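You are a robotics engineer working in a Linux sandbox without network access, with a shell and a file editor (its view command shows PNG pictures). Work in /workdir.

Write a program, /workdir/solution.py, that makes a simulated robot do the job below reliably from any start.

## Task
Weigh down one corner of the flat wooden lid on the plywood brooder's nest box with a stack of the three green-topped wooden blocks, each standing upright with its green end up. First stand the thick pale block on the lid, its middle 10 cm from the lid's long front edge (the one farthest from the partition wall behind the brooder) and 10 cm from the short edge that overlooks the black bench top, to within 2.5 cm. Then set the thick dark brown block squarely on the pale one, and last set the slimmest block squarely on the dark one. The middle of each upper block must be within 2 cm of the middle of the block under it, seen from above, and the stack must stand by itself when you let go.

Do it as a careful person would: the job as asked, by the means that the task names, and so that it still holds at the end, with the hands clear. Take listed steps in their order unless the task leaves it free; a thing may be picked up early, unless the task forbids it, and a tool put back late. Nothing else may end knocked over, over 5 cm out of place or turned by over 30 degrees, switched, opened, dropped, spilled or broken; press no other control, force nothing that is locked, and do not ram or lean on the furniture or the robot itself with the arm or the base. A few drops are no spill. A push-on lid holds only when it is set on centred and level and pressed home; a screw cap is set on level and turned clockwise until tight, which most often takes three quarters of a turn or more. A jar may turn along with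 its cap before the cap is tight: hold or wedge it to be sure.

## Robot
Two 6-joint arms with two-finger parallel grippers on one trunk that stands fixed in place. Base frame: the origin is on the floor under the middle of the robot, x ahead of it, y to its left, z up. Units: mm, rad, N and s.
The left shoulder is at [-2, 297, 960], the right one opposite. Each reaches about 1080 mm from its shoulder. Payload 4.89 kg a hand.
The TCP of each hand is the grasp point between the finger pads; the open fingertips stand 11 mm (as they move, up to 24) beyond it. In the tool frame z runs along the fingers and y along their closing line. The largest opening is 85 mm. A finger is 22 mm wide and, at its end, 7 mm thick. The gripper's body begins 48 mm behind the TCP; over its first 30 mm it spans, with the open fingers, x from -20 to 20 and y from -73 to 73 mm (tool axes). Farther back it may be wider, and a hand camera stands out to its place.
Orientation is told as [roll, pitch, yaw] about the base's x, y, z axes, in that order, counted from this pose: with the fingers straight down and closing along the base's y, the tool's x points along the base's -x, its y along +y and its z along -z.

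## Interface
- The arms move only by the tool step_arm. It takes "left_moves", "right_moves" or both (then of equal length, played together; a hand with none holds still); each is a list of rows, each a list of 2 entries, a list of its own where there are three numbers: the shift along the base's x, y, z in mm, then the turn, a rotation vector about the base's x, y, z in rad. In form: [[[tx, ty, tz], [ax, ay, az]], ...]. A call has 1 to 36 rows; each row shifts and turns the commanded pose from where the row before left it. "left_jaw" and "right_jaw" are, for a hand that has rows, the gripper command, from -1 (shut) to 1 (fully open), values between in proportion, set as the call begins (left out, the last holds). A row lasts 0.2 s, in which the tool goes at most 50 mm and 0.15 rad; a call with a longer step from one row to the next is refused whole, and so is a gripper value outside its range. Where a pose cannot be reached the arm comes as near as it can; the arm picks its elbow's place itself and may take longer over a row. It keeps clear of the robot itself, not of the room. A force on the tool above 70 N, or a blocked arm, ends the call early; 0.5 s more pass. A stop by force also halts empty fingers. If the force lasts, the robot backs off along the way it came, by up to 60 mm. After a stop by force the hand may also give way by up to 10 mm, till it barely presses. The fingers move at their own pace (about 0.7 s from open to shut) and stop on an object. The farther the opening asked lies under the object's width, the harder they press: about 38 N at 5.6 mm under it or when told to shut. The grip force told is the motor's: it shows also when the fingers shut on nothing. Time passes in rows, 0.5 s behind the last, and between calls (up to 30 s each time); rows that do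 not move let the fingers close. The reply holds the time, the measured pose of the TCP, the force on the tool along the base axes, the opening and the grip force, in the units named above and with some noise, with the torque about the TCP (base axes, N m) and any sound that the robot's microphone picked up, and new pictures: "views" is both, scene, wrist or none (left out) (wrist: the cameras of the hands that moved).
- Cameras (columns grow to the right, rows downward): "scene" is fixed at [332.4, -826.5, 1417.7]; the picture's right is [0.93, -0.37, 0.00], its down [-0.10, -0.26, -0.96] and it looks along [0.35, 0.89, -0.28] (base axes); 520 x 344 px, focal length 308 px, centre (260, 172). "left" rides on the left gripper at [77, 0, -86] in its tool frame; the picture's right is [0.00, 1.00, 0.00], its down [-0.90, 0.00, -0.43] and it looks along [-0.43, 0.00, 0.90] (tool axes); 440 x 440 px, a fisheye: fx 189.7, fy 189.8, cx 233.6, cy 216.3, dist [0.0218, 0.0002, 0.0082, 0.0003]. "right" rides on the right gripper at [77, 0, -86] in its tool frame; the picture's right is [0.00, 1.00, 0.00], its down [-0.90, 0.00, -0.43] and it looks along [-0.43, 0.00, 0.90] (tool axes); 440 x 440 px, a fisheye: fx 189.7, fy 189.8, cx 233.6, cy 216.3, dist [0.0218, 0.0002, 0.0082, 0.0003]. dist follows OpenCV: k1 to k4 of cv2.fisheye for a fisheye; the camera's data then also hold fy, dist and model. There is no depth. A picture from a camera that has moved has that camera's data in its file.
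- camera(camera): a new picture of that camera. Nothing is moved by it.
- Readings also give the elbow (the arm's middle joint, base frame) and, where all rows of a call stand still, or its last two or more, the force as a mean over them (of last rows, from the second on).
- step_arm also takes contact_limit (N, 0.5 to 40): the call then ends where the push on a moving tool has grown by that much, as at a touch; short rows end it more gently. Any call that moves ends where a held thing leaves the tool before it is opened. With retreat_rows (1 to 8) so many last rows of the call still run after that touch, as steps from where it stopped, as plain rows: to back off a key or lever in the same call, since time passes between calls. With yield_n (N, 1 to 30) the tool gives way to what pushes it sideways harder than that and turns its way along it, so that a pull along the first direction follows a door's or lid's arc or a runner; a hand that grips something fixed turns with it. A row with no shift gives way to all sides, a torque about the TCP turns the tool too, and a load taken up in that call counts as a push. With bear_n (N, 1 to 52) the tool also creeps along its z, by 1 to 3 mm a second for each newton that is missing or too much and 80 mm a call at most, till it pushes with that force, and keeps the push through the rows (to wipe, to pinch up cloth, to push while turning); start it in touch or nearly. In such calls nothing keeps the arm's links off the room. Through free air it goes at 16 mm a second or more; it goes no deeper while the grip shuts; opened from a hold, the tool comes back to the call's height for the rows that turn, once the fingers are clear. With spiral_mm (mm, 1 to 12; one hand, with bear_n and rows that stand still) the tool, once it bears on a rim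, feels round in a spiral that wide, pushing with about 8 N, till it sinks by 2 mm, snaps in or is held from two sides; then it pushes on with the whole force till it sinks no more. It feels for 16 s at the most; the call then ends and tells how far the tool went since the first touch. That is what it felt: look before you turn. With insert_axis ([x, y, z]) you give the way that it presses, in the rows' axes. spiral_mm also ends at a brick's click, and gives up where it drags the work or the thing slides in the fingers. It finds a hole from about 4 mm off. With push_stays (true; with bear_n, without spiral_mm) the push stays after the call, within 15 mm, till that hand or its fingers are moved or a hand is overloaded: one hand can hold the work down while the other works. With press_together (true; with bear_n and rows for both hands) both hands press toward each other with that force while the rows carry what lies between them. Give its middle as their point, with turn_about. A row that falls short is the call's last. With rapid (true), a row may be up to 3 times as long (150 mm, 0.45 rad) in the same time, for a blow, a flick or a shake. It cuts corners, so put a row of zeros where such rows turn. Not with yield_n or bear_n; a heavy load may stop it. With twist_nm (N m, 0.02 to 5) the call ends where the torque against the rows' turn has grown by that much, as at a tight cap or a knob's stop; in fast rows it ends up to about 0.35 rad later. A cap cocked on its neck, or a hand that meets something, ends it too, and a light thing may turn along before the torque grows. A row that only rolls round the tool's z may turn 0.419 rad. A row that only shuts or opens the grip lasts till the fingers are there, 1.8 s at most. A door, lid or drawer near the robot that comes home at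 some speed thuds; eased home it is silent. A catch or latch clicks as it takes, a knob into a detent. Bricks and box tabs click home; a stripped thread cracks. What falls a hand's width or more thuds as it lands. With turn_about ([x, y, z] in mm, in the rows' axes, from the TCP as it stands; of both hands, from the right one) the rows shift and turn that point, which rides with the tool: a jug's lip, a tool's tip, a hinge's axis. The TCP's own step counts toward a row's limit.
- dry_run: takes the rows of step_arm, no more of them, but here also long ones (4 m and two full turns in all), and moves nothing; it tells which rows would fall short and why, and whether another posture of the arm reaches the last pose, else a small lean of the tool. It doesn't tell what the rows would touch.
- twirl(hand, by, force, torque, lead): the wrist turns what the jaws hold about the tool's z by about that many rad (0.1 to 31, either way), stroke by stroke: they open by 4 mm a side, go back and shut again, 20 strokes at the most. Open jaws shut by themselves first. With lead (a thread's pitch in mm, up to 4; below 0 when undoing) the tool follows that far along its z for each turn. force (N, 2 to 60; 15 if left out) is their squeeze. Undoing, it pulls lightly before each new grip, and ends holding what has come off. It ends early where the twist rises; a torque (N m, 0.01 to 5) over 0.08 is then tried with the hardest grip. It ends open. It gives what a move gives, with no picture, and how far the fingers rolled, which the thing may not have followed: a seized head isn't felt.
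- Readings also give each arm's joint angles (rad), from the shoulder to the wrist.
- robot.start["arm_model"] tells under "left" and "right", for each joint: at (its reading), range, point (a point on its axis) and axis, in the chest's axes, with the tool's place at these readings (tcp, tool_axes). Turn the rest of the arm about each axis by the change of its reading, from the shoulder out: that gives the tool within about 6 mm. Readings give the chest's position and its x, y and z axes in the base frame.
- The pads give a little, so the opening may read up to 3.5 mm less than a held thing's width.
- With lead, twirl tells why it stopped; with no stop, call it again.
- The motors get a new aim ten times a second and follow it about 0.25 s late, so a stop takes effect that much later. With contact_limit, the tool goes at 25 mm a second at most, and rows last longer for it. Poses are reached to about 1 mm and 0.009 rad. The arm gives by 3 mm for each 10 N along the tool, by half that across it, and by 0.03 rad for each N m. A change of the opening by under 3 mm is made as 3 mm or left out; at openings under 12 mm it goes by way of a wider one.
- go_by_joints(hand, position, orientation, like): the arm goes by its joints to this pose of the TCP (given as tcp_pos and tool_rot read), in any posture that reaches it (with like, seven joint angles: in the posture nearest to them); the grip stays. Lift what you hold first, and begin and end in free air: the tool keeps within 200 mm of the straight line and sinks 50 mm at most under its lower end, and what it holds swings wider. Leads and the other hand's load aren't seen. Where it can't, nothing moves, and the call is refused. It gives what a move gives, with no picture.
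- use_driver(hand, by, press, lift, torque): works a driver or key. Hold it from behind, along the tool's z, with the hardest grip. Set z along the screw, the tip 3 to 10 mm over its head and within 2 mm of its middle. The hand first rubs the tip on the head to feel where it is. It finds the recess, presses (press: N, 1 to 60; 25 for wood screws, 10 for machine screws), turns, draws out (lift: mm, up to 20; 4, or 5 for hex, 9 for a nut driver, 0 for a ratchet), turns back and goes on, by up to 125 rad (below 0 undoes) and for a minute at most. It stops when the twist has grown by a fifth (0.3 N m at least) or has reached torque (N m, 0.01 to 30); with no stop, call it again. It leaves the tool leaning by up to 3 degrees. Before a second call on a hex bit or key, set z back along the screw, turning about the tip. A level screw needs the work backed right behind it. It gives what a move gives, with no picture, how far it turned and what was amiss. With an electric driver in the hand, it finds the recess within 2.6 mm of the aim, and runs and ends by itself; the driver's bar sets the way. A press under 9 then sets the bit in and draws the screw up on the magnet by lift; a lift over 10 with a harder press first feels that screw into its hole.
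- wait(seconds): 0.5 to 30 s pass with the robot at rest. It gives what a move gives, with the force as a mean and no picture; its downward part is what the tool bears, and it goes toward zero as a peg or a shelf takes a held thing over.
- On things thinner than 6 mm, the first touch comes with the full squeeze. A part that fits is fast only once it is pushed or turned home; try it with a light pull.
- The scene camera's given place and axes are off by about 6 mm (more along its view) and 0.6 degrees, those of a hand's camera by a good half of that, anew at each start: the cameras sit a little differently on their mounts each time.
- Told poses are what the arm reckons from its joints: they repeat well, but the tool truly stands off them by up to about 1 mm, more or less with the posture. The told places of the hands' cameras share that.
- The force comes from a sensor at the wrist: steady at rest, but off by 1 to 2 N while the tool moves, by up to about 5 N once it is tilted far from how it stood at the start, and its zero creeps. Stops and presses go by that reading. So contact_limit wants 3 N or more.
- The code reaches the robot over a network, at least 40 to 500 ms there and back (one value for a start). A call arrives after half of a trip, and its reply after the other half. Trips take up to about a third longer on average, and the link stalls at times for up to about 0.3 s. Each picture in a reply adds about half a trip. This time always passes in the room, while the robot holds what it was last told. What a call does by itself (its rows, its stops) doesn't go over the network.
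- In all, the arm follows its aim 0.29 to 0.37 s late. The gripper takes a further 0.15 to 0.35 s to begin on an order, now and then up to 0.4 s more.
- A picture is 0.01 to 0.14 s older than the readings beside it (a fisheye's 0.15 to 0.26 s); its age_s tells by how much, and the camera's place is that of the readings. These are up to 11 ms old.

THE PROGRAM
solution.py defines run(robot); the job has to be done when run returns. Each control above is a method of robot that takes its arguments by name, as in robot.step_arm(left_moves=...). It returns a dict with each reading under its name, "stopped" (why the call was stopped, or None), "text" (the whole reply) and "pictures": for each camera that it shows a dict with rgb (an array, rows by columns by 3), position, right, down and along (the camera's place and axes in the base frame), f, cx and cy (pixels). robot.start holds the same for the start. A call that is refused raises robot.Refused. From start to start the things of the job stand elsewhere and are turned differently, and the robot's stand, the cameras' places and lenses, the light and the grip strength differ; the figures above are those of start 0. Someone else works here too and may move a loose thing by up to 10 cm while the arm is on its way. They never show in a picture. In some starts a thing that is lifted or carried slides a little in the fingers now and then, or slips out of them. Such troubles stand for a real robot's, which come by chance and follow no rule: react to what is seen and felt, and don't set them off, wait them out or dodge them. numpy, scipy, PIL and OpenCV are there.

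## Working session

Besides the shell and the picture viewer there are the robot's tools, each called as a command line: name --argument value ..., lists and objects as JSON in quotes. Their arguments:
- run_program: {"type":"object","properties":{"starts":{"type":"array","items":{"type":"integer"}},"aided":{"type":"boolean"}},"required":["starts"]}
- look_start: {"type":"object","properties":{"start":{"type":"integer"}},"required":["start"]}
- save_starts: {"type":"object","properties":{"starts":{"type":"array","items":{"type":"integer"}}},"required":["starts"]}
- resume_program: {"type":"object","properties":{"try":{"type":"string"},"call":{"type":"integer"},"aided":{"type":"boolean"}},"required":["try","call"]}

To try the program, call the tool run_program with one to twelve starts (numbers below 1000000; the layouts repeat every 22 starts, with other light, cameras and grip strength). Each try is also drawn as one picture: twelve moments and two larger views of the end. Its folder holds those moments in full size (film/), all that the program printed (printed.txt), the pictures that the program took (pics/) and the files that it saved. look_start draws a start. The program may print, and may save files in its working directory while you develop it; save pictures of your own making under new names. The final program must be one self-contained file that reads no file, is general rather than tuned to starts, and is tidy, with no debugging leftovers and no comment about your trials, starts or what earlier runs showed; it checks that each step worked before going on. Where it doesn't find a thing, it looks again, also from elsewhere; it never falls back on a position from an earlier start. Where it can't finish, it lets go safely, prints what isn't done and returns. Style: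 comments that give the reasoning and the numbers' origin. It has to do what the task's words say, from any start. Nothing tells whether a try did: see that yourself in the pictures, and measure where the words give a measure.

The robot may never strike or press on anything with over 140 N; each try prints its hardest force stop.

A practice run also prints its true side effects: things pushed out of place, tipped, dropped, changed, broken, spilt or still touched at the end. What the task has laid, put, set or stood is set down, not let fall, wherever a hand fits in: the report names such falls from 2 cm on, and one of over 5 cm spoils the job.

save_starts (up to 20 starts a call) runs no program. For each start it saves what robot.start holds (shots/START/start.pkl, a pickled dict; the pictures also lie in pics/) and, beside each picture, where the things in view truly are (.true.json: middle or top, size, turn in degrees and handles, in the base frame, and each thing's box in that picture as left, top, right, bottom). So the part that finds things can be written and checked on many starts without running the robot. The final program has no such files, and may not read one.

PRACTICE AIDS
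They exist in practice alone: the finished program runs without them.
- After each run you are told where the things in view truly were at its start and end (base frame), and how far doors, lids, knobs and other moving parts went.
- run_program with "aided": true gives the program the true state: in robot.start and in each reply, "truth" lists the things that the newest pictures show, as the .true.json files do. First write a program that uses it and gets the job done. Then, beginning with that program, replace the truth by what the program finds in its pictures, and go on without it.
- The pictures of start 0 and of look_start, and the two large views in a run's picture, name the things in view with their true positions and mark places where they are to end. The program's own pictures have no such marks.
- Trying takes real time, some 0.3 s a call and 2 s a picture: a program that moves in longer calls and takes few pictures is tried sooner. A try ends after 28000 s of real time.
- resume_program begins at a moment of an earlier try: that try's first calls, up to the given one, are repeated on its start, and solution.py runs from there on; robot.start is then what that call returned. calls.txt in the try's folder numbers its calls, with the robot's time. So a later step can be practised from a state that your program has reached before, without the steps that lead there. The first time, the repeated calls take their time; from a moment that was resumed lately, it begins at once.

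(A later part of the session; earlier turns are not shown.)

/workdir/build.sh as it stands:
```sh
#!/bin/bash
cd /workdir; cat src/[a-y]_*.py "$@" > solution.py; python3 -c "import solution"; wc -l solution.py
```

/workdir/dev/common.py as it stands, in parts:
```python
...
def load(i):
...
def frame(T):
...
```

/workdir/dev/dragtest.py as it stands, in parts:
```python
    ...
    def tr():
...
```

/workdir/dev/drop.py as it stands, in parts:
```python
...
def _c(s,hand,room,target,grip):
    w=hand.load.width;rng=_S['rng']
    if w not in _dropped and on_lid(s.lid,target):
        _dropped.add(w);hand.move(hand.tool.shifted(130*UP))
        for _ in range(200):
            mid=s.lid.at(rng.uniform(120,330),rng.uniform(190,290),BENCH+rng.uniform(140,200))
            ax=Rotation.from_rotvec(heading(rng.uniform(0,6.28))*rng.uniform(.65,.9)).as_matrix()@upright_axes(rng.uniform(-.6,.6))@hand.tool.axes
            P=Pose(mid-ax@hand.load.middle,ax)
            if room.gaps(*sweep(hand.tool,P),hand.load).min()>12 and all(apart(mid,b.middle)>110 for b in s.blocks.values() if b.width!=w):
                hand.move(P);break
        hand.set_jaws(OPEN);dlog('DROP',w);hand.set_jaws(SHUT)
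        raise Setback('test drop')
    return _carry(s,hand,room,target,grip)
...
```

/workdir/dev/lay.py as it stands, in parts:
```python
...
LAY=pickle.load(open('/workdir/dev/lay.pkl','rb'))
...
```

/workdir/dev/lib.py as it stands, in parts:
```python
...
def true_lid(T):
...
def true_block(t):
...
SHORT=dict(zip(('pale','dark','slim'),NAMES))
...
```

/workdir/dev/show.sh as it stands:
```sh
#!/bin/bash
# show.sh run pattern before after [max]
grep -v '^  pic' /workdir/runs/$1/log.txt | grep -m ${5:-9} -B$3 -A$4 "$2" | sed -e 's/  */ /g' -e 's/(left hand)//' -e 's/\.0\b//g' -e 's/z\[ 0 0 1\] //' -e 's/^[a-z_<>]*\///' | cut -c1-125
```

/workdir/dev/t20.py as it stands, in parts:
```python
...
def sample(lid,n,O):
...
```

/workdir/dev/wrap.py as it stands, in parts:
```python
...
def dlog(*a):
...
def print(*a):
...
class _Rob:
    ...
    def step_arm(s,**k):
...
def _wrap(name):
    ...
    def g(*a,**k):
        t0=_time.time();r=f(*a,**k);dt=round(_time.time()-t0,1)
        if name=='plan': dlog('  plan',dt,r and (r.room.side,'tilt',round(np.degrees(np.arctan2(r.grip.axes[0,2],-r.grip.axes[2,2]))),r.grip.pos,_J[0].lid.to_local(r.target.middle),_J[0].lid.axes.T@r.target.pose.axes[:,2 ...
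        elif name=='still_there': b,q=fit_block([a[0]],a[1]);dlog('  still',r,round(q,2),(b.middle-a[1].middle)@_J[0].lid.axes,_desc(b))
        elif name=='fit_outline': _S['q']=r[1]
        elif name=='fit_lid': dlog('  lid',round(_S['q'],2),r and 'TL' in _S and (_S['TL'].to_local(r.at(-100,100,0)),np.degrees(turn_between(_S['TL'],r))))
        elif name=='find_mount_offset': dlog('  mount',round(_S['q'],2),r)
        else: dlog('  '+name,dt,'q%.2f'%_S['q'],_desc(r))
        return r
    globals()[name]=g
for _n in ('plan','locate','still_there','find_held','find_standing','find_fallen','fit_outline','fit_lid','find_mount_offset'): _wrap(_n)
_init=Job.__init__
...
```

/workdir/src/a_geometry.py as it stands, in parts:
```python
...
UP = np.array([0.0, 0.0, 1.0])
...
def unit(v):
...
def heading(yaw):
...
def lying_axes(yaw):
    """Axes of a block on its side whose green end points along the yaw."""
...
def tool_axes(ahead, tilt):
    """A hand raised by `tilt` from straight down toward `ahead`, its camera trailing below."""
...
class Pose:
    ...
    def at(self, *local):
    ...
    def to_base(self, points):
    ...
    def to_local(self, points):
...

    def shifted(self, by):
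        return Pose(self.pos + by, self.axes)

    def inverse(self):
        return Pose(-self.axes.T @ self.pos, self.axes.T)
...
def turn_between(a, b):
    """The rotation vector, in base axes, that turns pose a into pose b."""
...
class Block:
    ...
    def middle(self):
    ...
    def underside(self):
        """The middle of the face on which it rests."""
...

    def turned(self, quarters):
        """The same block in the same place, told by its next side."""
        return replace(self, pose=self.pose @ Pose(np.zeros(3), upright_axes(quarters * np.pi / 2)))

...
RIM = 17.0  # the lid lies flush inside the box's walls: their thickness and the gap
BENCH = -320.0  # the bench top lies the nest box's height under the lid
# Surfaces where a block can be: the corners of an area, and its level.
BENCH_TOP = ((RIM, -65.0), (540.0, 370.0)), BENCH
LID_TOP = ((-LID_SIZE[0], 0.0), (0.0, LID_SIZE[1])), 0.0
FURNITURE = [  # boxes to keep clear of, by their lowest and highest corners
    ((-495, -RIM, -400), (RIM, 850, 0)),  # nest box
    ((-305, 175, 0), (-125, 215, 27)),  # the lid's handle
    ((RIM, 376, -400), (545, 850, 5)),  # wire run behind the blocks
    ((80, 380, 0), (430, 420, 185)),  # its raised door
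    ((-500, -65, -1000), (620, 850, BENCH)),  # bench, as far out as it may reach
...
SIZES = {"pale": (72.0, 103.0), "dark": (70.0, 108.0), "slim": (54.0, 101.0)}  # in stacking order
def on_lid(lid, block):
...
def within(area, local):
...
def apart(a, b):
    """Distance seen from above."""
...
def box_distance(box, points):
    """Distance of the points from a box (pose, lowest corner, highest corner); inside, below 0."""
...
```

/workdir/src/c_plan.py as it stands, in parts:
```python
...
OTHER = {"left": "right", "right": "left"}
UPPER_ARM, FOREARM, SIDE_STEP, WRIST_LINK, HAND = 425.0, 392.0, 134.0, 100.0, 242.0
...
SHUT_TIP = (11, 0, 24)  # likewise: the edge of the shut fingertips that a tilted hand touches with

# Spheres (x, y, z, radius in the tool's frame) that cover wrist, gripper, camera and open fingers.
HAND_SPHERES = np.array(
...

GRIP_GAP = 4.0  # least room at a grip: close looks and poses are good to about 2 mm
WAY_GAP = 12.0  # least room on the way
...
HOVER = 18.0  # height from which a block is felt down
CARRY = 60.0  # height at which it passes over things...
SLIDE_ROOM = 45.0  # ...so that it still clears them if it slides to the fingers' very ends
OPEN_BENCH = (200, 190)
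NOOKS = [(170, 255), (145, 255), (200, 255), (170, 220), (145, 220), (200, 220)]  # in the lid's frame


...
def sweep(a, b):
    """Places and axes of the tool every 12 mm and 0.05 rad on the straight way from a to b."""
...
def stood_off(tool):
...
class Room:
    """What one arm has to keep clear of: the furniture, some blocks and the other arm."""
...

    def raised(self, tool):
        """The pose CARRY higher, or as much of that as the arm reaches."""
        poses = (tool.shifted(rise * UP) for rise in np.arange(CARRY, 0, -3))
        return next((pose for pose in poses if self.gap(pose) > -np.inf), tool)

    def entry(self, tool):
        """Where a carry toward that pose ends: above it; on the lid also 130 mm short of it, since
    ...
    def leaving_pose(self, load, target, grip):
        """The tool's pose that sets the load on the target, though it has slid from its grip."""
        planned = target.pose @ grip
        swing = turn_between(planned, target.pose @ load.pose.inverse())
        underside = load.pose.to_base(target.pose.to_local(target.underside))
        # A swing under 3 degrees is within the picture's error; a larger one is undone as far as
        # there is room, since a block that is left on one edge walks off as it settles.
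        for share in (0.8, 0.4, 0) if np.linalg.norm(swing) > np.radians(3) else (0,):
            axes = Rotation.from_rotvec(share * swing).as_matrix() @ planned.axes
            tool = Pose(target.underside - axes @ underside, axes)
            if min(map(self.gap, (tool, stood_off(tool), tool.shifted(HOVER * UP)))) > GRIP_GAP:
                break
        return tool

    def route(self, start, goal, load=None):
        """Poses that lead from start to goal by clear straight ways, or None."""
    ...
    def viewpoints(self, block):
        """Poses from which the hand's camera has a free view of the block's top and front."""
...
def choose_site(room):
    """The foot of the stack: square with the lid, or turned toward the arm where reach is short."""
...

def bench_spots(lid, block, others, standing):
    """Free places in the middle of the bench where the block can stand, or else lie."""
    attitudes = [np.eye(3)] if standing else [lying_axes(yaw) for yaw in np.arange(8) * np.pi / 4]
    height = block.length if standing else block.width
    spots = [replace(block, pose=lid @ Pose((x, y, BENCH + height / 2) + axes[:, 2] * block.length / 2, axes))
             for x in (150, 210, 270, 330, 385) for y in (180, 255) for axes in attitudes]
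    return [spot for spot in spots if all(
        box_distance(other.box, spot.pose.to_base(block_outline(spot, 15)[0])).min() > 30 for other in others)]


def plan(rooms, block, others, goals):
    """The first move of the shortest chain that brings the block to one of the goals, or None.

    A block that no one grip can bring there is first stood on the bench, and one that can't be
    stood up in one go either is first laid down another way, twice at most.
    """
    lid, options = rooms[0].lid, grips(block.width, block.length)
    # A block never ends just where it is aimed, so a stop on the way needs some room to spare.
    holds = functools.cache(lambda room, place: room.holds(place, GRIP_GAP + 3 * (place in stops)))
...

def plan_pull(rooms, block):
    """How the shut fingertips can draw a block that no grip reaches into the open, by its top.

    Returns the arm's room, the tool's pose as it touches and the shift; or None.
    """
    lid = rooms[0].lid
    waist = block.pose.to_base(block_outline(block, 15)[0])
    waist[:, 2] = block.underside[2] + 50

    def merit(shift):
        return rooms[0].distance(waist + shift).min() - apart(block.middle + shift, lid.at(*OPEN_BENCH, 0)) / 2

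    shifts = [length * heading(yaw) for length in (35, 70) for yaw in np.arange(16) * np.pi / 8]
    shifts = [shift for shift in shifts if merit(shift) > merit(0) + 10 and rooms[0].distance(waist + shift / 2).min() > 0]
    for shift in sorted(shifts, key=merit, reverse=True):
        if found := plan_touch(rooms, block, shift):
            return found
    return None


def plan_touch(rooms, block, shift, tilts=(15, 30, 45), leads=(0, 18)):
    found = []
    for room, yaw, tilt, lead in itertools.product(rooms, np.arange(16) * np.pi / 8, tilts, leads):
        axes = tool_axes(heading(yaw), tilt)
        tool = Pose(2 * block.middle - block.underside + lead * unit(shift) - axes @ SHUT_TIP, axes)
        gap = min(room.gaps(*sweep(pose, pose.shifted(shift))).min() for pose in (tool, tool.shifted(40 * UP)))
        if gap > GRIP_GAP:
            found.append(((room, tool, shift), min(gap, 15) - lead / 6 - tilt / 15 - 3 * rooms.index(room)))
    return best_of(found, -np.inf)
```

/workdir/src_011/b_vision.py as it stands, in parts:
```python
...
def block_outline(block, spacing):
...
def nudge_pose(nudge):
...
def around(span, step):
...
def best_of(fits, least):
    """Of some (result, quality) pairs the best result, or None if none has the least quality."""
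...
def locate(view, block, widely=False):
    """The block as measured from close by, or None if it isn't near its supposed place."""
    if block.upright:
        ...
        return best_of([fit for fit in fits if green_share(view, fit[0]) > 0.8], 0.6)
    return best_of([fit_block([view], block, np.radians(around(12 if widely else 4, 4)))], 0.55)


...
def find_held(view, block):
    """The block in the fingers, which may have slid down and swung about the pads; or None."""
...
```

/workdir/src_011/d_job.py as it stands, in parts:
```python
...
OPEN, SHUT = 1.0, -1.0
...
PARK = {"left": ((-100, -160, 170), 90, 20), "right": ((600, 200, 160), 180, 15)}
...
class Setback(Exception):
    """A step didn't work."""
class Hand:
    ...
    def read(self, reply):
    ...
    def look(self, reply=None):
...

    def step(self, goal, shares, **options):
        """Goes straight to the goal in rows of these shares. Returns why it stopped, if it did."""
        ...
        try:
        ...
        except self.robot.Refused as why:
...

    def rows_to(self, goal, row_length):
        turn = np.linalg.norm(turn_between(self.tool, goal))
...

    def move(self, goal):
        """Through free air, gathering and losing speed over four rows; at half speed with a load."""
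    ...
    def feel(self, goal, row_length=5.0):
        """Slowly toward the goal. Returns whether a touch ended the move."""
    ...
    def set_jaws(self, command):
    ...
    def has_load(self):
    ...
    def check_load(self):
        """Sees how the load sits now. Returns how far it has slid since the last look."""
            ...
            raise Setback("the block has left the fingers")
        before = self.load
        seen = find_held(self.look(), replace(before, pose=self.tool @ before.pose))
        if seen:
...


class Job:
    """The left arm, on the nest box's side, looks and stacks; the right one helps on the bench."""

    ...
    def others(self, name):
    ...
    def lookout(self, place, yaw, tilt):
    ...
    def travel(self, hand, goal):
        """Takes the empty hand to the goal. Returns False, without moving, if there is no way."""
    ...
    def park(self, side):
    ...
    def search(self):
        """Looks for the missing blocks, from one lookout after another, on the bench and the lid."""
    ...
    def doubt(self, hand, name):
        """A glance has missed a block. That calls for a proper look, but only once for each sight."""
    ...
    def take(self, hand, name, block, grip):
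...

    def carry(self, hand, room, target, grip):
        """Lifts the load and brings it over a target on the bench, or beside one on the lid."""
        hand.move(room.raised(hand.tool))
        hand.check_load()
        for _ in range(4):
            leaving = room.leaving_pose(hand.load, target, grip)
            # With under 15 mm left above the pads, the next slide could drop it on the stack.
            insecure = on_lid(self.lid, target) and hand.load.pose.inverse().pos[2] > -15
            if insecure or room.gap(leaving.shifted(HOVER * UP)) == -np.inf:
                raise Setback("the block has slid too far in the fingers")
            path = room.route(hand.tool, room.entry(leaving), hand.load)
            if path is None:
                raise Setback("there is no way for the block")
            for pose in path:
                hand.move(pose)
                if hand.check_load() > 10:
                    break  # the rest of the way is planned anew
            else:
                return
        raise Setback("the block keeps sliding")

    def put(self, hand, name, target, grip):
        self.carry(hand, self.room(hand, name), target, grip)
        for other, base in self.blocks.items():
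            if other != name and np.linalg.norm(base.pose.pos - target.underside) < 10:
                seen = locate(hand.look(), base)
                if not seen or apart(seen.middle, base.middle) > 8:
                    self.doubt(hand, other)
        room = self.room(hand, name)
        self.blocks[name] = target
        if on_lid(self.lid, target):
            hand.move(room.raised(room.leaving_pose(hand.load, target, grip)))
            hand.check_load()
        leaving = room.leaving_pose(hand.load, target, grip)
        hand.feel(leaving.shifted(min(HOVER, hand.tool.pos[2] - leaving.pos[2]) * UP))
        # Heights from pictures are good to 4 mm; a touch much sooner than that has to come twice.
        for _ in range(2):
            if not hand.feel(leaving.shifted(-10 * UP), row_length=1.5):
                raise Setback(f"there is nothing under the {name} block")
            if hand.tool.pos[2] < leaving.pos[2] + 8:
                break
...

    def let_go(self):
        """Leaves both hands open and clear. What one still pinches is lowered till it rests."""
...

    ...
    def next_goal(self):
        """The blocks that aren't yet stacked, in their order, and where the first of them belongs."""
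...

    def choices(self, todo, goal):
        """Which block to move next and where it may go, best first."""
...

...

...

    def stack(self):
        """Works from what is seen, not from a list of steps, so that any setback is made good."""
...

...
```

```bash
cd /workdir && export OMP_NUM_THREADS=1 OPENBLAS_NUM_THREADS=1 && python3 - <<'E'
def sub(s,a,b):
    assert s.count(a)==1,(s.count(a),a);return s.replace(a,b)
p='/workdir/src/a_geometry.py';s=open(p).read()
s=sub(s,'''    def turned(self, quarters):''','''    def shifted(self, by):
        return replace(self, pose=self.pose.shifted(by))

    def turned(self, quarters):''')
s=sub(s,"BENCH_TOP = ((RIM, -65.0), (540.0, 370.0)), BENCH","BENCH_TOP = ((RIM, -65.0), (540.0, 385.0)), BENCH")
open(p,'w').write(s)

p='/workdir/src/b_vision.py';s=open(p).read()
s=sub(s,"around(12 if widely else 4, 4)","around(24 if widely else 8, 4)")
open(p,'w').write(s)

p='/workdir/src/c_plan.py';s=open(p).read()
i=s.index('# Spheres (x, y, z');j=s.index('GRIP_GAP = ')
s=s[:i]+'''# Spheres (x, y, z, radius in the tool's frame) that cover the open fingers, and the whole hand.
FINGER_SPHERES = [(x * face, y * side, z, r) for side in (1, -1) for face in (1, -1)
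                  for x, y, z, r in ((6, 47.5, 6, 5), (6, 48, -5, 5.5), (5, 50, -17, 7.5), (9, 54, -33, 11))]
HAND_SPHERES = np.array(
    FINGER_SPHERES
    + [(x, y, z, 12) for x in (8, -8) for y in (61, -61) for z in (-48, -68)]  # knuckles
    + [(0, y * side, z, r) for side in (1, -1) for y, z, r in ((20, -72, 24), (45, -85, 20))]  # palm
    + [(0, 0, z, 41) for z in (-105, -135, -165, -195, -225, -250, -275)]  # body and wrist
    + [(77, 0, -96, 19), (55, 0, -98, 12), (-60, 0, -100, 27)])  # camera, its mount, the plug

'''+s[j:]
s=sub(s,'''OPEN_BENCH = (200, 190)
NOOKS = [(170, 255), (145, 255), (200, 255), (170, 220), (145, 220), (200, 220)]  # in the lid's frame
''','''
# Places on the bench, in the lid's frame.
INNER_BENCH = (120, 160), (400, 290)  # the area that is well off its edges and the brooder's walls
EASY_PLACE = (200, 190)  # where most grips reach
NOOKS = [(170, 245), (145, 245), (200, 245), (170, 220), (145, 220), (200, 220)]
''')
i=s.index('def bench_spots');j=s.index('def plan(')
s=s[:i]+'''def clear_of(block, others, least):
    edges = block.pose.to_base(block_outline(block, 15)[0])
    return all(box_distance(other.box, edges).min() > least for other in others)


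def bench_spots(lid, block, others, standing):
    """Places on the inner bench where the block can stand, or else lie, with room for a finger."""
    attitudes = [np.eye(3)] if standing else [lying_axes(yaw) for yaw in np.arange(8) * np.pi / 4]
    height = block.length if standing else block.width
    spots = [replace(block, pose=lid @ Pose((x, y, BENCH + height / 2) + axes[:, 2] * block.length / 2, axes))
             for x in (150, 210, 270, 330, 385) for y in (180, 255) for axes in attitudes]
    return [spot for spot in spots if clear_of(spot, others, 30)]


'''+s[j:]
i=s.index('def plan_pull')
s=s[:i]+'''def plan_pull(rooms, block):
    """How the shut fingertips can draw a block that no grip reaches into the open, by its top.

    Returns the arm's room, the tool's pose as it touches and the shift; or None.
    """
    lid, yaws = rooms[0].lid, np.arange(16) * np.pi / 8
    top = 2 * block.middle - block.underside
    waist = block.pose.to_base(block_outline(block, 15)[0])
    waist[:, 2] = block.underside[2] + 50  # so that room round it counts up to 50 mm

    def merit(shift):
        return rooms[0].distance(waist + shift).min() - apart(top + shift, lid.at(*EASY_PLACE, 0)) / 2

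    def helps(shift):
        halfway, now = (rooms[0].distance(waist + share * shift).min() for share in (0.5, 0))
        to_the_edge = lid.to_local(top + shift)[1] < min(lid.to_local(top)[1], INNER_BENCH[0][1])
        return merit(shift) > merit(0) + 10 and halfway > min(now, 5) and not to_the_edge

    shifts = filter(helps, [length * heading(yaw) for length in (40, 75) for yaw in yaws])
    for shift in sorted(shifts, key=merit, reverse=True):
        found = []
        # Pressed behind its middle, a block slides; pressed ahead of it, it may tip over instead.
        for room, yaw, tilt, lead in itertools.product(rooms, yaws, (15, 30, 45), (-0.3, 0, 0.3)):
            axes = tool_axes(heading(yaw), tilt)
            tool = Pose(top + lead * block.width * unit(shift) - axes @ SHUT_TIP, axes)
            gaps = [room.gaps(*sweep(pose, pose.shifted(shift))) for pose in (tool, tool.shifted(CARRY * UP))]
            gap = np.array(gaps)[..., len(FINGER_SPHERES):].min()
            if gap > 2 * GRIP_GAP:
                found.append(((room, tool, shift), min(gap, 15) - 15 * lead - tilt / 15 - 3 * rooms.index(room)))
        if found:
            return best_of(found, -np.inf)
    return None


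'''
open(p,'w').write(s)

p='/workdir/src/d_job.py';s=open(p).read()
i=s.index('        before = self.load\n');j=s.index('class Job')
s=s[:i]+'''        before = replace(self.load, pose=self.tool @ self.load.pose)
        # An upright block is in plain view; if its outline doesn't fit, it hangs askew from the
        # pads' lowest corners, 12 mm under the TCP.
        hanging = before.shifted((self.tool.pos[2] - 12 - before.pose.pos[2]) * UP)
        now = find_held(self.look(), before) or (hanging if before.upright else before)
        self.load = replace(now, pose=self.tool.inverse() @ now.pose)
        return np.linalg.norm(now.middle - before.middle)

    def stroke(self, shift):
        """From a touch: bears down by 6 mm, which is about 20 N, draws along and lifts off."""
        steps = [-2 * UP] * 3 + [shift / 20] * 20 + [3 * UP] * 8
        return self.play([[step.tolist(), [0.0, 0.0, 0.0]] for step in steps])


'''+s[j:]
i=s.index('    def step(self');j=s.index('    def rows_to')
s=s[:i]+'''    def play(self, rows, **options):
        """Returns why the rows were stopped, if they were."""
        try:
            reply = self.robot.step_arm(**{f"{self.side}_moves": rows}, **options)
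        except self.robot.Refused as why:
            raise Setback(f"a move was refused: {why}") from why
        self.read(reply)
        return reply["stopped"]

    def step(self, goal, shares, **options):
        """Goes straight to the goal in rows of these shares."""
        whole = np.array([goal.pos - self.tool.pos, turn_between(self.tool, goal)])
        return self.play([(share * whole).tolist() for share in shares / np.sum(shares)], **options)

'''+s[j:]
i=s.index('    def carry(');j=s.index('    def let_go')
s=s[:i]+'''    def carry(self, hand, room, target, grip):
        """Brings the lifted load over a target on the bench, or beside one on the lid."""
        for _ in range(4):
            leaving = room.leaving_pose(hand.load, target, grip)
            # With under 15 mm left above the pads, the next slide could drop it on the stack.
            insecure = on_lid(self.lid, target) and hand.load.pose.inverse().pos[2] > -15
            if insecure or room.gap(leaving.shifted(HOVER * UP)) == -np.inf:
                raise Setback("the block has slid too far in the fingers")
            path = room.route(hand.tool, room.entry(leaving), hand.load)
            if path is None:
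                raise Setback("there is no way for the block")
            for pose in path:
                hand.move(pose)
                if hand.check_load() > 10:
                    break  # the rest of the way is planned anew
            else:
                return
        raise Setback("the block keeps sliding")

    def bring_over_stack(self, hand, room, target, grip):
        for name, base in self.blocks.items():
            if np.linalg.norm(base.pose.pos - target.underside) < 10:
                seen = locate(hand.look(), base)
                if not seen or apart(seen.middle, base.middle) > 8:
                    self.doubt(hand, name)
        hand.move(room.raised(room.leaving_pose(hand.load, target, grip)))
        hand.check_load()

    def set_down(self, hand, name, target, grip):
        self.blocks[name] = target
        leaving = self.room(hand, name).leaving_pose(hand.load, target, grip)
        hand.feel(leaving.shifted(min(HOVER, hand.tool.pos[2] - leaving.pos[2]) * UP))
        # Heights from pictures are good to 4 mm. The hand feels 10 mm farther, also if the block
        # hasn't slid as it seemed to, and a touch that comes much too soon has to come twice.
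        slide = max(leaving.pos[2] - (target.pose @ grip).pos[2], 0)
        for _ in range(2):
            if not hand.feel(leaving.shifted(-(slide + 10) * UP), row_length=1.5):
                raise Setback(f"there is nothing under the {name} block")
            if hand.tool.pos[2] < leaving.pos[2] + 8:
                break
        hand.set_jaws(OPEN)
        hand.load = None
        hand.move(stood_off(hand.tool))

    def set_aside(self, hand, name, source, grip):
        """Sets down a load that can't go on: right under the hand, or else where it was taken."""
        room, way = self.room(hand, name), hand.tool.pos - (source.pose @ grip).pos
        spot = source.shifted(way * (1, 1, 0))
        if not (within(INNER_BENCH, self.lid.to_local(spot.middle)) and clear_of(spot, self.others(name), 15)
                and room.gap_to_leave(spot.pose @ grip) > 2 * GRIP_GAP):
            spot = source
        leaving = spot.pose @ grip
        if (np.linalg.norm(hand.tool.pos - room.raised(leaving).pos) > 10
                or np.linalg.norm(turn_between(hand.tool, leaving)) > 0.1):
            self.carry(hand, room, spot, grip)
        self.set_down(hand, name, spot, grip)

    def transfer(self, name, move):
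        hand = self.hands[move.room.side]
        self.park(OTHER[hand.side])
        self.take(hand, name, move.source, move.grip)
        room = self.room(hand, name)
        try:
            hand.move(room.raised(hand.tool))
            hand.check_load()
            self.carry(hand, room, move.target, move.grip)
            if on_lid(self.lid, move.target):
                self.bring_over_stack(hand, room, move.target, move.grip)
            self.set_down(hand, name, move.target, move.grip)
        except Setback:
            if hand.has_load():
                self.set_aside(hand, name, move.source, move.grip)
            raise
        if not self.inspect(name):
            raise Setback(f"the {name} block hasn't stayed where it was set")

    def pull(self, name, room, tool, shift):
        hand = self.hands[room.side]
        self.park(OTHER[hand.side])
        hand.set_jaws(SHUT)
        if not self.travel(hand, tool.shifted(CARRY * UP)):
            raise Setback(f"there is no way to the {name} block")
        hand.feel(tool.shifted(HOVER * UP))
        if not hand.feel(tool.shifted(-10 * UP), row_length=1.5) or hand.stroke(shift):
            raise Setback(f"the {name} block can't be drawn out")
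        self.blocks[name] = self.blocks[name].shifted(shift - 5 * unit(shift))  # the arm gives by 5 mm
        hand.move(tool.shifted(shift + CARRY * UP))
        hand.set_jaws(OPEN)
        if not self.inspect(name):
            self.search()

'''+s[j:]
i=s.index('    def choices(');j=s.index('    def stack(')
s=s[:i]+'''    def bring(self, name, goals):
        """Does one move that brings the block nearer to one of the goals. Returns False if none does."""
        measured = self.inspect(name)
        block = self.blocks[name]
        if block.upright and not measured:
            raise Setback(f"the {name} block isn't where it was")
        rooms = [Room(side, self.lid, self.others(name), self.lookout(*PARK[OTHER[side]])) for side in self.hands]
        # A fallen block whose outline doesn't fit from close by lies askew, so it is drawn out too.
        if measured and (move := plan(rooms, block, self.others(name), goals)):
            self.transfer(name, move)
        elif not on_lid(self.lid, block) and (pull := plan_pull(rooms, block)):
            self.pull(name, *pull)
        else:
            return False
        return True

    def advance(self, todo, goal):
        def spots(name):
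            return bench_spots(self.lid, self.blocks[name], self.others(name), standing=True)

        def distance(block):
            return apart(block.middle, self.blocks[todo[0]].middle)

        strays = [name for name in todo if on_lid(self.lid, self.blocks[name])]
        if strays and strays != todo[:1]:  # what is on the lid out of turn goes back, from the top down
            highest = max(strays, key=lambda name: self.blocks[name].middle[2])
            errands = [(highest, spots(highest))]
        else:  # if the next block can't be moved, a neighbour within the hand's length may hem it in
            errands = [(todo[0], [goal])] + [
                (name, [spot for spot in spots(name) if distance(spot) > distance(self.blocks[name]) + 25])
                for name in todo[1:] if distance(self.blocks[name]) < HAND]
        if not any(self.bring(name, goals) for name, goals in errands if goals):
            raise Setback("no grip reaches the next block")

'''+s[j:]
open(p,'w').write(s)
p='/workdir/src/c_plan.py';s=open(p).read()
s=sub(s,"            if min(map(self.gap, (tool, stood_off(tool), tool.shifted(HOVER * UP)))) > GRIP_GAP:","            if self.gap_to_leave(tool) > GRIP_GAP:")
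s=sub(s,"    def raised(self, tool):",'''    def gap_to_leave(self, tool):
        return min(map(self.gap, (tool.shifted(HOVER * UP), tool, stood_off(tool))))

    def raised(self, tool):''')
open(p,'w').write(s)
p='/workdir/dev/wrap.py';s=open(p).read()
s=sub(s,"        elif name=='still_there'","        elif name=='plan_pull': dlog('  plan_pull',dt,r and (r[0].side,_J[0].lid.to_local(r[1].at(*SHUT_TIP)),r[1].axes[:,2]@_J[0].lid.axes,r[2]@_J[0].lid.axes))\n        elif name=='still_there'")
s=sub(s,"('plan','locate'","('plan','plan_pull','locate'")
open(p,'w').write(s)
p='/workdir/dev/drop.py';s=open(p).read()
s=sub(s,"130*UP","70*UP").replace("rng.uniform(120,330),rng.uniform(190,290)","rng.uniform(110,260),rng.uniform(190,290)")
open(p,'w').write(s)
E
cat > dev/t22.py <<'E'
# whole recovery, simulated on the planner alone
from lay import *
import t20,time,sys
rng=t20.rng
class S(J):
    def inspect(s,n): return True
    def noisy(s,b,k=1):
        m=Pose(b.middle,np.eye(3));return replace(b,pose=m@nudge_pose(rng.normal(size=6)*(1.5,1.5,0,0,0,.025)*k)@(m.inverse()@b.pose))
    def start(s,side,n):
        P={x:s.lookout(*PARK[x]) for x in PARK};room=Room(side,s.lid,list(s.blocks.values()),P[OTHER[side]])
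        vp=list(Room('left',s.lid,list(s.blocks.values()),P['right']).viewpoints(s.blocks[n]))
        if len(vp)<2:s.tr.append('VP%d'%len(vp))
        return room,(vp[0] if side=='left' and vp else P[side])
    def transfer(s,n,m):
        room,a=s.start(m.room.side,n)
        if room.route(a,room.raised(stood_off(m.source.pose@m.grip))) is None: raise Setback('noway')
        s.blocks[n]=s.noisy(m.target);s.tr.append(n[0]+m.room.side[0]+('L' if on_lid(s.lid,m.target) else 'S' if m.target.upright else '_'))
        room,a=s.start(m.room.side,n)
        if room.route(stood_off(m.target.pose@m.grip),a) is None: s.tr.append('NOBACK')
    def pull(s,n,room,tool,shift):
        room,a=s.start(room.side,n)
        if room.route(a,tool.shifted(CARRY*UP)) is None: raise Setback('noway pull')
        s.blocks[n]=s.noisy(s.blocks[n].shifted(shift-5*unit(shift)),2);s.tr.append(n[0]+room.side[0]+'P')
        if room.gap(tool.shifted(shift+CARRY*UP))<3: s.tr.append('OPENHIT')
T0=time.time()
while time.time()-T0<float(sys.argv[2]):
    i=rng.integers(22);T=LAY[i];lid=true_lid(T);j=S(lid);j.hands=PARK;j.tr=[];q=rng.integers(3);n=list(SIZES)[q]
    j.site=base=choose_site(Room('left',lid,[],j.lookout(*PARK['right'])));j.blocks={}
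    for k,x in enumerate(SIZES):
        base=base.shifted(SIZES[x][1]*UP);j.blocks[x]=Block(base,*SIZES[x]) if k<q else true_block(T[SHORT[x]])
    while True:
        b,k,yaw=t20.sample(lid,n,j.others(n));pts=b.pose.to_base(block_outline(b,10)[0])
        if min(box_distance(x,pts).min() for x in [o.box for o in j.others(n)]+[(lid,*FURNITURE[0]),(lid,*FURNITURE[2])])<15: break
    j.blocks[n]=b;t0=time.time();res='LOOP'
    try:
        for _ in range(9):
            todo,goal=j.next_goal()
            if n not in todo: res='ok';break
            j.advance(todo,goal)
    except Setback as e: res=str(e)
    print(res,len(j.tr),i,n,k,lid.to_local(b.middle)[:2].round(),round(np.degrees(yaw)),*j.tr,round(time.time()-t0),flush=True)
E
cd dev; python3 t22.py 0 520 > c0.txt 2>&1 & python3 t22.py 1 520 > c1.txt 2>&1; wait; cat c0.txt c1.txt | cut -d' ' -f1,2 | sort | uniq -c; cat c0.txt c1.txt | grep -E '^[^o]|VP|NOBACK|OPENHIT|^ok [5-9]' | head -40
```

```text
      2 no grip
     11 ok 1
     44 ok 2
     69 ok 3
     24 ok 4
      9 ok 5
ok 5 5 pale 0 [ 163.0  321.0] 175 prP pr_ pr_ plS plL 7
ok 5 3 pale 0 [ 318.0  282.0] 211 plP plP pr_ plS plL 8
ok 5 11 pale 0 [ 227.0  270.0] 166 plP pl_ pr_ plS plL 7
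ok 5 10 pale 0 [  80.0  262.0] 61 plP pr_ pl_ plS plL 6
no grip reaches the next block 1 4 pale 0 [ 267.0  330.0] 4 plP 4
ok 5 4 pale 0 [ 230.0  273.0] 161 plP pr_ pr_ plS plL 7
ok 5 5 pale 0 [ 145.0  322.0] 191 prP plP pr_ plS plL 8
ok 5 16 slim 0 [  80.0  290.0] 28 slP slP sl_ slS slL 40
ok 5 9 pale 0 [ 251.0  313.0] 106 plP pr_ pl_ plS plL 7
no grip reaches the next block 1 1 pale 2 [ 155.0  312.0] 143 plP 4
ok 5 21 slim 0 [ 305.0  318.0] 23 sl_ sl_ sl_ slS slL 32
```

```bash
cd /workdir && ./build.sh dev/wrap.py dev/drop.py && cat > dev/sum.sh <<'E'
#!/bin/bash
for d in /workdir/runs/$1*/; do echo "== $(basename $d)"; grep -E '>>>>|DROP|plan|find_fallen|leant|blocked|reach' $d/log.txt | python3 -c "
import sys,re
o=[]
for l in sys.stdin:
    l=re.sub(r' +',' ',l.strip())
    if l.startswith('plan_pull'): o.append('PULL' if 'None' not in l else 'nopull')
    elif l.startswith('plan'):
        if 'None' in l: o.append('noplan')
        else:
            n=[float(x) for x in re.findall(r'-?\d+\.?\d*',l)];o.append(('l' if 'left' in l else 'r')+'%d'%n[1]+('L' if n[7]>0 else 'S' if n[10]>.9 else '_'))
    elif l.startswith('find_fallen'): o.append('ff:None' if 'None' in l else 'ff(%s)'%','.join('%.0f'%float(x) for x in re.findall(r'-?\d+\.\d',l[l.index('['):])[:2]))
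    elif l.startswith('>>>>'):
        if 'test drop' not in l:o.append('<'+re.sub(r'Looking again: |stopped in row.*?: |; the comm.*|the |block ','',l[5:])[:44]+'>')
    elif l.startswith('DROP'): o.append('DROP')
    else: o.append('!!'+l[:170])
print(*o)"; done
E
chmod +x dev/sum.sh
```

```text
1387 solution.py
```

run_program --starts '[0,2,3,4,7,9]' --aided true

```text
start 0: the program ran to its end; ended at 913 s after 385 calls; force stops 0; side effects: none; picture: runs/019_start0/film.png
truly, at the start (base frame, mm): ash turning blank middle [675.0, -117.0, 936.0], turned -141.0 degrees; nest box lid middle [984.0, 109.0, 1210.0], turned -141.0 degrees; walnut turning blank middle [578.0, -195.0, 938.0], turned -141.0 degrees; beech turning blank middle [484.0, -270.0, 935.0], turned -141.0 degrees
truly, at the end (base frame, mm): ash turning blank middle [817.0, 101.0, 1255.0], turned -121.0 degrees; nest box lid middle [984.0, 109.0, 1210.0], turned -141.0 degrees; walnut turning blank middle [819.0, 101.0, 1361.0], turned -31.0 degrees; beech turning blank middle [821.0, 101.0, 1465.0], turned 148.0 degrees; brooder door bolt middle [638.0, -406.0, 1120.0], slid to 0.0 (shut 0.0, open 22.0); brooder door middle [721.0, -364.0, 1241.0], slid to 199.4 (shut 0.0, open 250.0)
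truly, parts that move: brooder door slides from 0 (shut) to 250 (open) mm: 199.4 at the start, 199.4 to 199.4 on the way, 199.4 at the end; brooder door bolt slides from 0 (shut) to 22 (open) mm: 0 at the start, 0 to 0 on the way, 0 at the end; vice jaw slides from 0 (shut) to 100 (open) mm: 96 at the start, 96 to 96 on the way, 96 at the end; vice handle turns from 0 (shut) to 4500 (open) degrees: 4320 at the start, 4320 to 4320 on the way, 4320 at the end

start 2: the program ran to its end; ended at 724 s after 333 calls; force stops 0; side effects: none; picture: runs/019_start2/film.png
truly, at the start (base frame, mm): ash turning blank middle [745.0, 71.0, 933.0], turned -134.0 degrees; nest box lid middle [1022.0, 336.0, 1207.0], turned -134.0 degrees; walnut turning blank middle [659.0, -19.0, 935.0], turned -134.0 degrees; beech turning blank middle [576.0, -105.0, 931.0], turned -134.0 degrees
truly, at the end (base frame, mm): ash turning blank middle [858.0, 305.0, 1252.0], turned -34.0 degrees; nest box lid middle [1022.0, 336.0, 1207.0], turned -134.0 degrees; walnut turning blank middle [861.0, 303.0, 1358.0], turned -35.0 degrees; beech turning blank middle [863.0, 302.0, 1462.0], turned -125.0 degrees; brooder door bolt middle [746.0, -220.0, 1117.0], slid to 0.0 (shut 0.0, open 22.0); brooder door middle [823.0, -168.0, 1238.0], slid to 199.4 (shut 0.0, open 250.0)
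truly, parts that move: brooder door slides from 0 (shut) to 250 (open) mm: 199.4 at the start, 199.4 to 199.4 on the way, 199.4 at the end; brooder door bolt slides from 0 (shut) to 22 (open) mm: 0 at the start, 0 to 0 on the way, 0 at the end; vice jaw slides from 0 (shut) to 100 (open) mm: 96 at the start, 96 to 96 on the way, 96 at the end; vice handle turns from 0 (shut) to 4500 (open) degrees: 4320 at the start, 4320 to 4320 on the way, 4320 at the end

start 3: the program ran to its end; ended at 956 s after 427 calls; force stops 0; side effects: none; picture: runs/019_start3/film.png
truly, at the start (base frame, mm): ash turning blank middle [697.0, -44.0, 926.0], turned -136.0 degrees; nest box lid middle [984.0, 210.0, 1201.0], turned -136.0 degrees; walnut turning blank middle [607.0, -131.0, 929.0], turned -136.0 degrees; beech turning blank middle [521.0, -214.0, 925.0], turned -136.0 degrees
truly, at the end (base frame, mm): ash turning blank middle [816.0, 185.0, 1246.0], turned -137.0 degrees; nest box lid middle [984.0, 210.0, 1201.0], turned -136.0 degrees; walnut turning blank middle [818.0, 183.0, 1352.0], turned -47.0 degrees; beech turning blank middle [821.0, 182.0, 1456.0], turned 42.0 degrees; brooder door bolt middle [687.0, -335.0, 1111.0], slid to 0.0 (shut 0.0, open 22.0); brooder door middle [766.0, -286.0, 1232.0], slid to 199.4 (shut 0.0, open 250.0)
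truly, parts that move: brooder door slides from 0 (shut) to 250 (open) mm: 199.4 at the start, 199.4 to 199.4 on the way, 199.4 at the end; brooder door bolt slides from 0 (shut) to 22 (open) mm: 0 at the start, 0 to 0 on the way, 0 at the end; vice jaw slides from 0 (shut) to 100 (open) mm: 96 at the start, 96 to 96 on the way, 96 at the end; vice handle turns from 0 (shut) to 4500 (open) degrees: 4320 at the start, 4320 to 4320 on the way, 4320 at the end

start 4: the program ran to its end; ended at 969 s after 416 calls; force stops 0; side effects: none; picture: runs/019_start4/film.png
truly, at the start (base frame, mm): ash turning blank middle [705.0, -70.0, 929.0], turned -134.0 degrees; nest box lid middle [982.0, 194.0, 1203.0], turned -134.0 degrees; walnut turning blank middle [618.0, -160.0, 931.0], turned -134.0 degrees; beech turning blank middle [535.0, -247.0, 928.0], turned -134.0 degrees
truly, at the end (base frame, mm): ash turning blank middle [816.0, 162.0, 1249.0], turned 136.0 degrees; nest box lid middle [982.0, 194.0, 1203.0], turned -134.0 degrees; walnut turning blank middle [815.0, 161.0, 1354.0], turned -44.0 degrees; beech turning blank middle [818.0, 158.0, 1459.0], turned 136.0 degrees; brooder door bolt middle [705.0, -362.0, 1113.0], slid to 0.0 (shut 0.0, open 22.0); brooder door middle [782.0, -310.0, 1235.0], slid to 199.4 (shut 0.0, open 250.0)
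truly, parts that move: brooder door slides from 0 (shut) to 250 (open) mm: 199.4 at the start, 199.4 to 199.4 on the way, 199.4 at the end; brooder door bolt slides from 0 (shut) to 22 (open) mm: 0 at the start, 0 to 0 on the way, 0 at the end; vice jaw slides from 0 (shut) to 100 (open) mm: 96 at the start, 96 to 96 on the way, 96 at the end; vice handle turns from 0 (shut) to 4500 (open) degrees: 4320 at the start, 4320 to 4320 on the way, 4320 at the end

start 7: the program ran to its end; ended at 688 s after 322 calls; force stops 0; side effects: beech turning blank was dropped, not set down; walnut turning blank was dropped, not set down; ash turning blank was dropped, not set down; picture: runs/019_start7/film.png
truly, at the start (base frame, mm): ash turning blank middle [736.0, 38.0, 925.0], turned -129.0 degrees; nest box lid middle [990.0, 325.0, 1200.0], turned -129.0 degrees; walnut turning blank middle [657.0, -59.0, 928.0], turned -129.0 degrees; beech turning blank middle [581.0, -152.0, 924.0], turned -129.0 degrees
truly, at the end (base frame, mm): ash turning blank middle [828.0, 280.0, 1245.0], turned -130.0 degrees; nest box lid middle [990.0, 325.0, 1200.0], turned -129.0 degrees; walnut turning blank middle [830.0, 278.0, 1351.0], turned 141.0 degrees; beech turning blank middle [831.0, 276.0, 1455.0], turned 140.0 degrees; brooder door bolt middle [760.0, -252.0, 1110.0], slid to 0.0 (shut 0.0, open 22.0); brooder door middle [833.0, -194.0, 1231.0], slid to 199.4 (shut 0.0, open 250.0)
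truly, parts that move: brooder door slides from 0 (shut) to 250 (open) mm: 199.4 at the start, 199.4 to 199.4 on the way, 199.4 at the end; brooder door bolt slides from 0 (shut) to 22 (open) mm: 0 at the start, 0 to 0 on the way, 0 at the end; vice jaw slides from 0 (shut) to 100 (open) mm: 96 at the start, 96 to 96 on the way, 96 at the end; vice handle turns from 0 (shut) to 4500 (open) degrees: 4320 at the start, 4320 to 4320 on the way, 4320 at the end

start 9: the program ran to its end; ended at 710 s after 337 calls; force stops 0; side effects: none; picture: runs/019_start9/film.png
truly, at the start (base frame, mm): ash turning blank middle [616.0, -24.0, 933.0], turned -139.0 degrees; nest box lid middle [915.0, 215.0, 1207.0], turned -139.0 degrees; walnut turning blank middle [521.0, -106.0, 935.0], turned -139.0 degrees; beech turning blank middle [431.0, -185.0, 931.0], turned -139.0 degrees; brooder door middle [672.0, -269.0, 1238.0], slid to 199.4 (shut 0.0, open 250.0); brooder door bolt middle [590.0, -314.0, 1117.0], slid to 0.0 (shut 0.0, open 22.0)
truly, at the end (base frame, mm): ash turning blank middle [748.0, 196.0, 1252.0], turned -140.0 degrees; nest box lid middle [915.0, 215.0, 1207.0], turned -139.0 degrees; walnut turning blank middle [750.0, 194.0, 1358.0], turned -140.0 degrees; beech turning blank middle [754.0, 188.0, 1462.0], turned -51.0 degrees; brooder door bolt middle [590.0, -314.0, 1117.0], slid to 0.0 (shut 0.0, open 22.0); brooder door middle [672.0, -269.0, 1238.0], slid to 199.4 (shut 0.0, open 250.0)
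truly, parts that move: brooder door slides from 0 (shut) to 250 (open) mm: 199.4 at the start, 199.4 to 199.4 on the way, 199.4 at the end; brooder door bolt slides from 0 (shut) to 22 (open) mm: 0 at the start, 0 to 0 on the way, 0 at the end; vice jaw slides from 0 (shut) to 100 (open) mm: 96 at the start, 96 to 96 on the way, 96 at the end; vice handle turns from 0 (shut) to 4500 (open) degrees: 4320 at the start, 4320 to 4320 on the way, 4320 at the end
```

```bash
cd /workdir && dev/sum.sh 019
```

```text
== 019_start0
l60L DROP ff(80,316) noplan PULL r105_ <pale seems to have been moved.> r105_ <pale seems to have been moved.> r105_ r90_ l60S l60L l60L DROP ff(288,261) r60S l60L l60L DROP ff(162,177) r70S <slim seems to have been moved.> r70_ l60S l60L <Done: pale, dark and slim stand stacked on l>
== 019_start2
l60L DROP ff(175,295) r120_ r90_ l60S l60L l60L DROP ff(320,240) l80_ l60S l60L l60L DROP ff(134,273) l105_ l60S l60L <Done: pale, dark and slim stand stacked on l>
== 019_start3
l60L DROP ff(103,302) r120_ r90_ l60S l60L l60L DROP ff(301,146) l90_ l65S l60L l60L DROP ff(131,315) r60S <slim seems to have been moved.> r60S <slim seems to have been moved.> r60S !!set_down/feel/step r 690.8 [ 170.0 180.0 -244.0] row 26 (right hand): the arm was blocked (forearm on someth F [1.3, -1.4, -1.0] o 54.0 ['the right forearm leant on somet !!set_down/set_jaws/step r 692.4 [ 170.0 180.0 -244.0] F [1.2, -1.3, 0.8] o 85.2 ['the right forearm leant on something, up to 10 N'] <slim hasn't stayed where it was set.> ff(156,183) l120_ l60S l60L <dark seems to have been moved.> l60L <Done: pale, dark and slim stand stacked on l>
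== 019_start4
l60L DROP ff(79,314) noplan PULL r105_ r90_ l60S l60L l60L DROP ff(345,281) noplan PULL r105_ <dark seems to have been moved.> l105_ l60S l60L <has slid too far in fingers.> l60L l60L DROP ff(88,232) r105_ l60S l60L <Done: pale, dark and slim stand stacked on l>
== 019_start7
l60L DROP ff(200,248) l80_ <pale seems to have been moved.> l80_ l60S l60L l60L DROP ff:None ff(244,26) l60S l60L l60L DROP ff(138,319) l120_ <slim seems to have been moved.> l120_ <slim seems to have been moved.> l140_ l60S l60L <Done: pale, dark and slim stand stacked on l>
== 019_start9
l60L DROP l20S l60L l60L DROP ff(217,329) PULL ff(217,329) r120_ <dark seems to have been moved.> ff(218,330) r120_ <dark seems to have been moved.> l120_ l60S l60L l60L DROP ff(322,278) l90_ l60S l60L <Done: pale, dark and slim stand stacked on l>
```

```bash
cd /workdir && echo "--- 7: set-downs on the lid and the test drops"; grep -E -B1 '^DROP|set_down/set_jaws' runs/019_start7/log.txt | grep -v '^--' | sed -e 's/  */ /g' -e 's/\.0\b//g' -e 's/(left hand): the force on the tool changed by as muc./touch/' | cut -c1-130; echo "--- drop heights in the others"; for s in 0 2 3 4 9; do grep -B1 '^DROP' runs/019_start$s/log.txt | grep -o '\[ *[-0-9. ]*\] ' | tr '\n' ' ' | sed -e 's/  */ /g' -e 's/\.0\b//g'; echo; done; echo "--- 3"; dev/show.sh 019_start3 'blocked' 6 0 1
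```

```text
--- 7: set-downs on the lid and the test drops
_c/set_jaws/step l 44.2 [ 118 179 -145] F [-0.3, 0.3, -1.5] o 85.1 
DROP 72
set_down/feel/step l 147.1 [ 168 255 -271] row 16 touchF [-0.1, -0.9, -2] o 71.6 
set_down/set_jaws/step l 148.7 [ 168 255 -271] F [-0.7, -0.9, -0.1] o 85.1 
set_down/feel/step l 199.5 [ 151 155 -262] row 14 touchF [0.9, 0.3, -3.3] o 71.6 
set_down/set_jaws/step l 200.9 [ 151 155 -262] F [0.6, 0.5, -1.3] o 85.1 
set_down/feel/step l 242.6 [-101 77 54] row 16 touchF [-0.4, 1, -3.8] o 71.6 
set_down/set_jaws/step l 244 [-101 77 54] F [-0.2, 0.1, -1.2] o 85.1 
_c/set_jaws/step l 271.3 [ 303 163 -132] F [1.1, 1.4, -1.2] o 85.1 ['heard']
DROP 70
set_down/feel/step l 357.4 [ 150 160 -259] row 17 touchF [-0.2, 0.6, -4.2] o 69.6 
set_down/set_jaws/step l 359 [ 150 160 -259] F [-0.2, 0.2, -1.2] o 85.1 
set_down/feel/step l 401.2 [-101 81 162] row 16 touchF [-1.1, 0.5, -4.1] o 69.6 
set_down/set_jaws/step l 402.6 [-100 81 162] F [-0.4, 1, -1.2] o 85.1 
_c/set_jaws/step l 433.3 [ 254 183 -153] F [-1.2, 0.8, -2.4] o 85.1 ['heard']
DROP 54
set_down/feel/step l 594.1 [ 410 155 -284] row 15 touchF [-2.5, 0.1, -1.2] o 54.1 
set_down/set_jaws/step l 595.5 [ 410 155 -284] F [-1.8, -0.2, -1.9] o 85.1 
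set_down/feel/step l 638.2 [ 270 169 -264] row 13 touchF [-1.1, 0.9, -1.9] o 54.1 
set_down/set_jaws/step l 639.8 [ 270 169 -264] F [-0.2, 1, -1.5] o 85.1 
set_down/feel/step l 682.5 [-99 90 263] row 15 touchF [0.8, 1.4, -1.1] o 54.1 
set_down/set_jaws/step l 684.1 [-99 90 263] F [0.1, 0.5, -1.4] o 85.1 
--- drop heights in the others
[ 133 250 -161] [ 173 218 -153] [ 260 236 -164] 
[ 122 210 -156] [ 158 179 -142] [ 171 203 -126] 
[ 129 272 -149] [ 171 202 -129] [ 184 263 -134] 
[ 111 196 -168] [ 219 168 -169] [ 192 188 -159] 
[ 122 184 -128] [ 213 261 -125] [ 238 207 -165] 
--- 3
 find_held 0.1 q0.51 slim [ 152 180.4 130] z[-0.2 -0 1] err [-3.5 0.4 -7.3] dyaw -0.4 tilt 13/173
move/step r 679.7 [ 158 180 -192] F [1.1, -1.6, -1.3] o 54 
 find_held 0.1 q0.31 None
move/step r 682.2 [ 171 181 -150] F [1.2, -1.3, -2] o 54 
 find_held 0.1 q0.38 None
feel/step r 685.1 [ 170 179 -189] F [1.4, -1.6, -0.8] o 54 
feel/step r 690.8 [ 170 180 -244] row 26 (right hand): the arm was blocked (forearm on someth F [1.3, -1.4, -1] o 54 ['the ri
```

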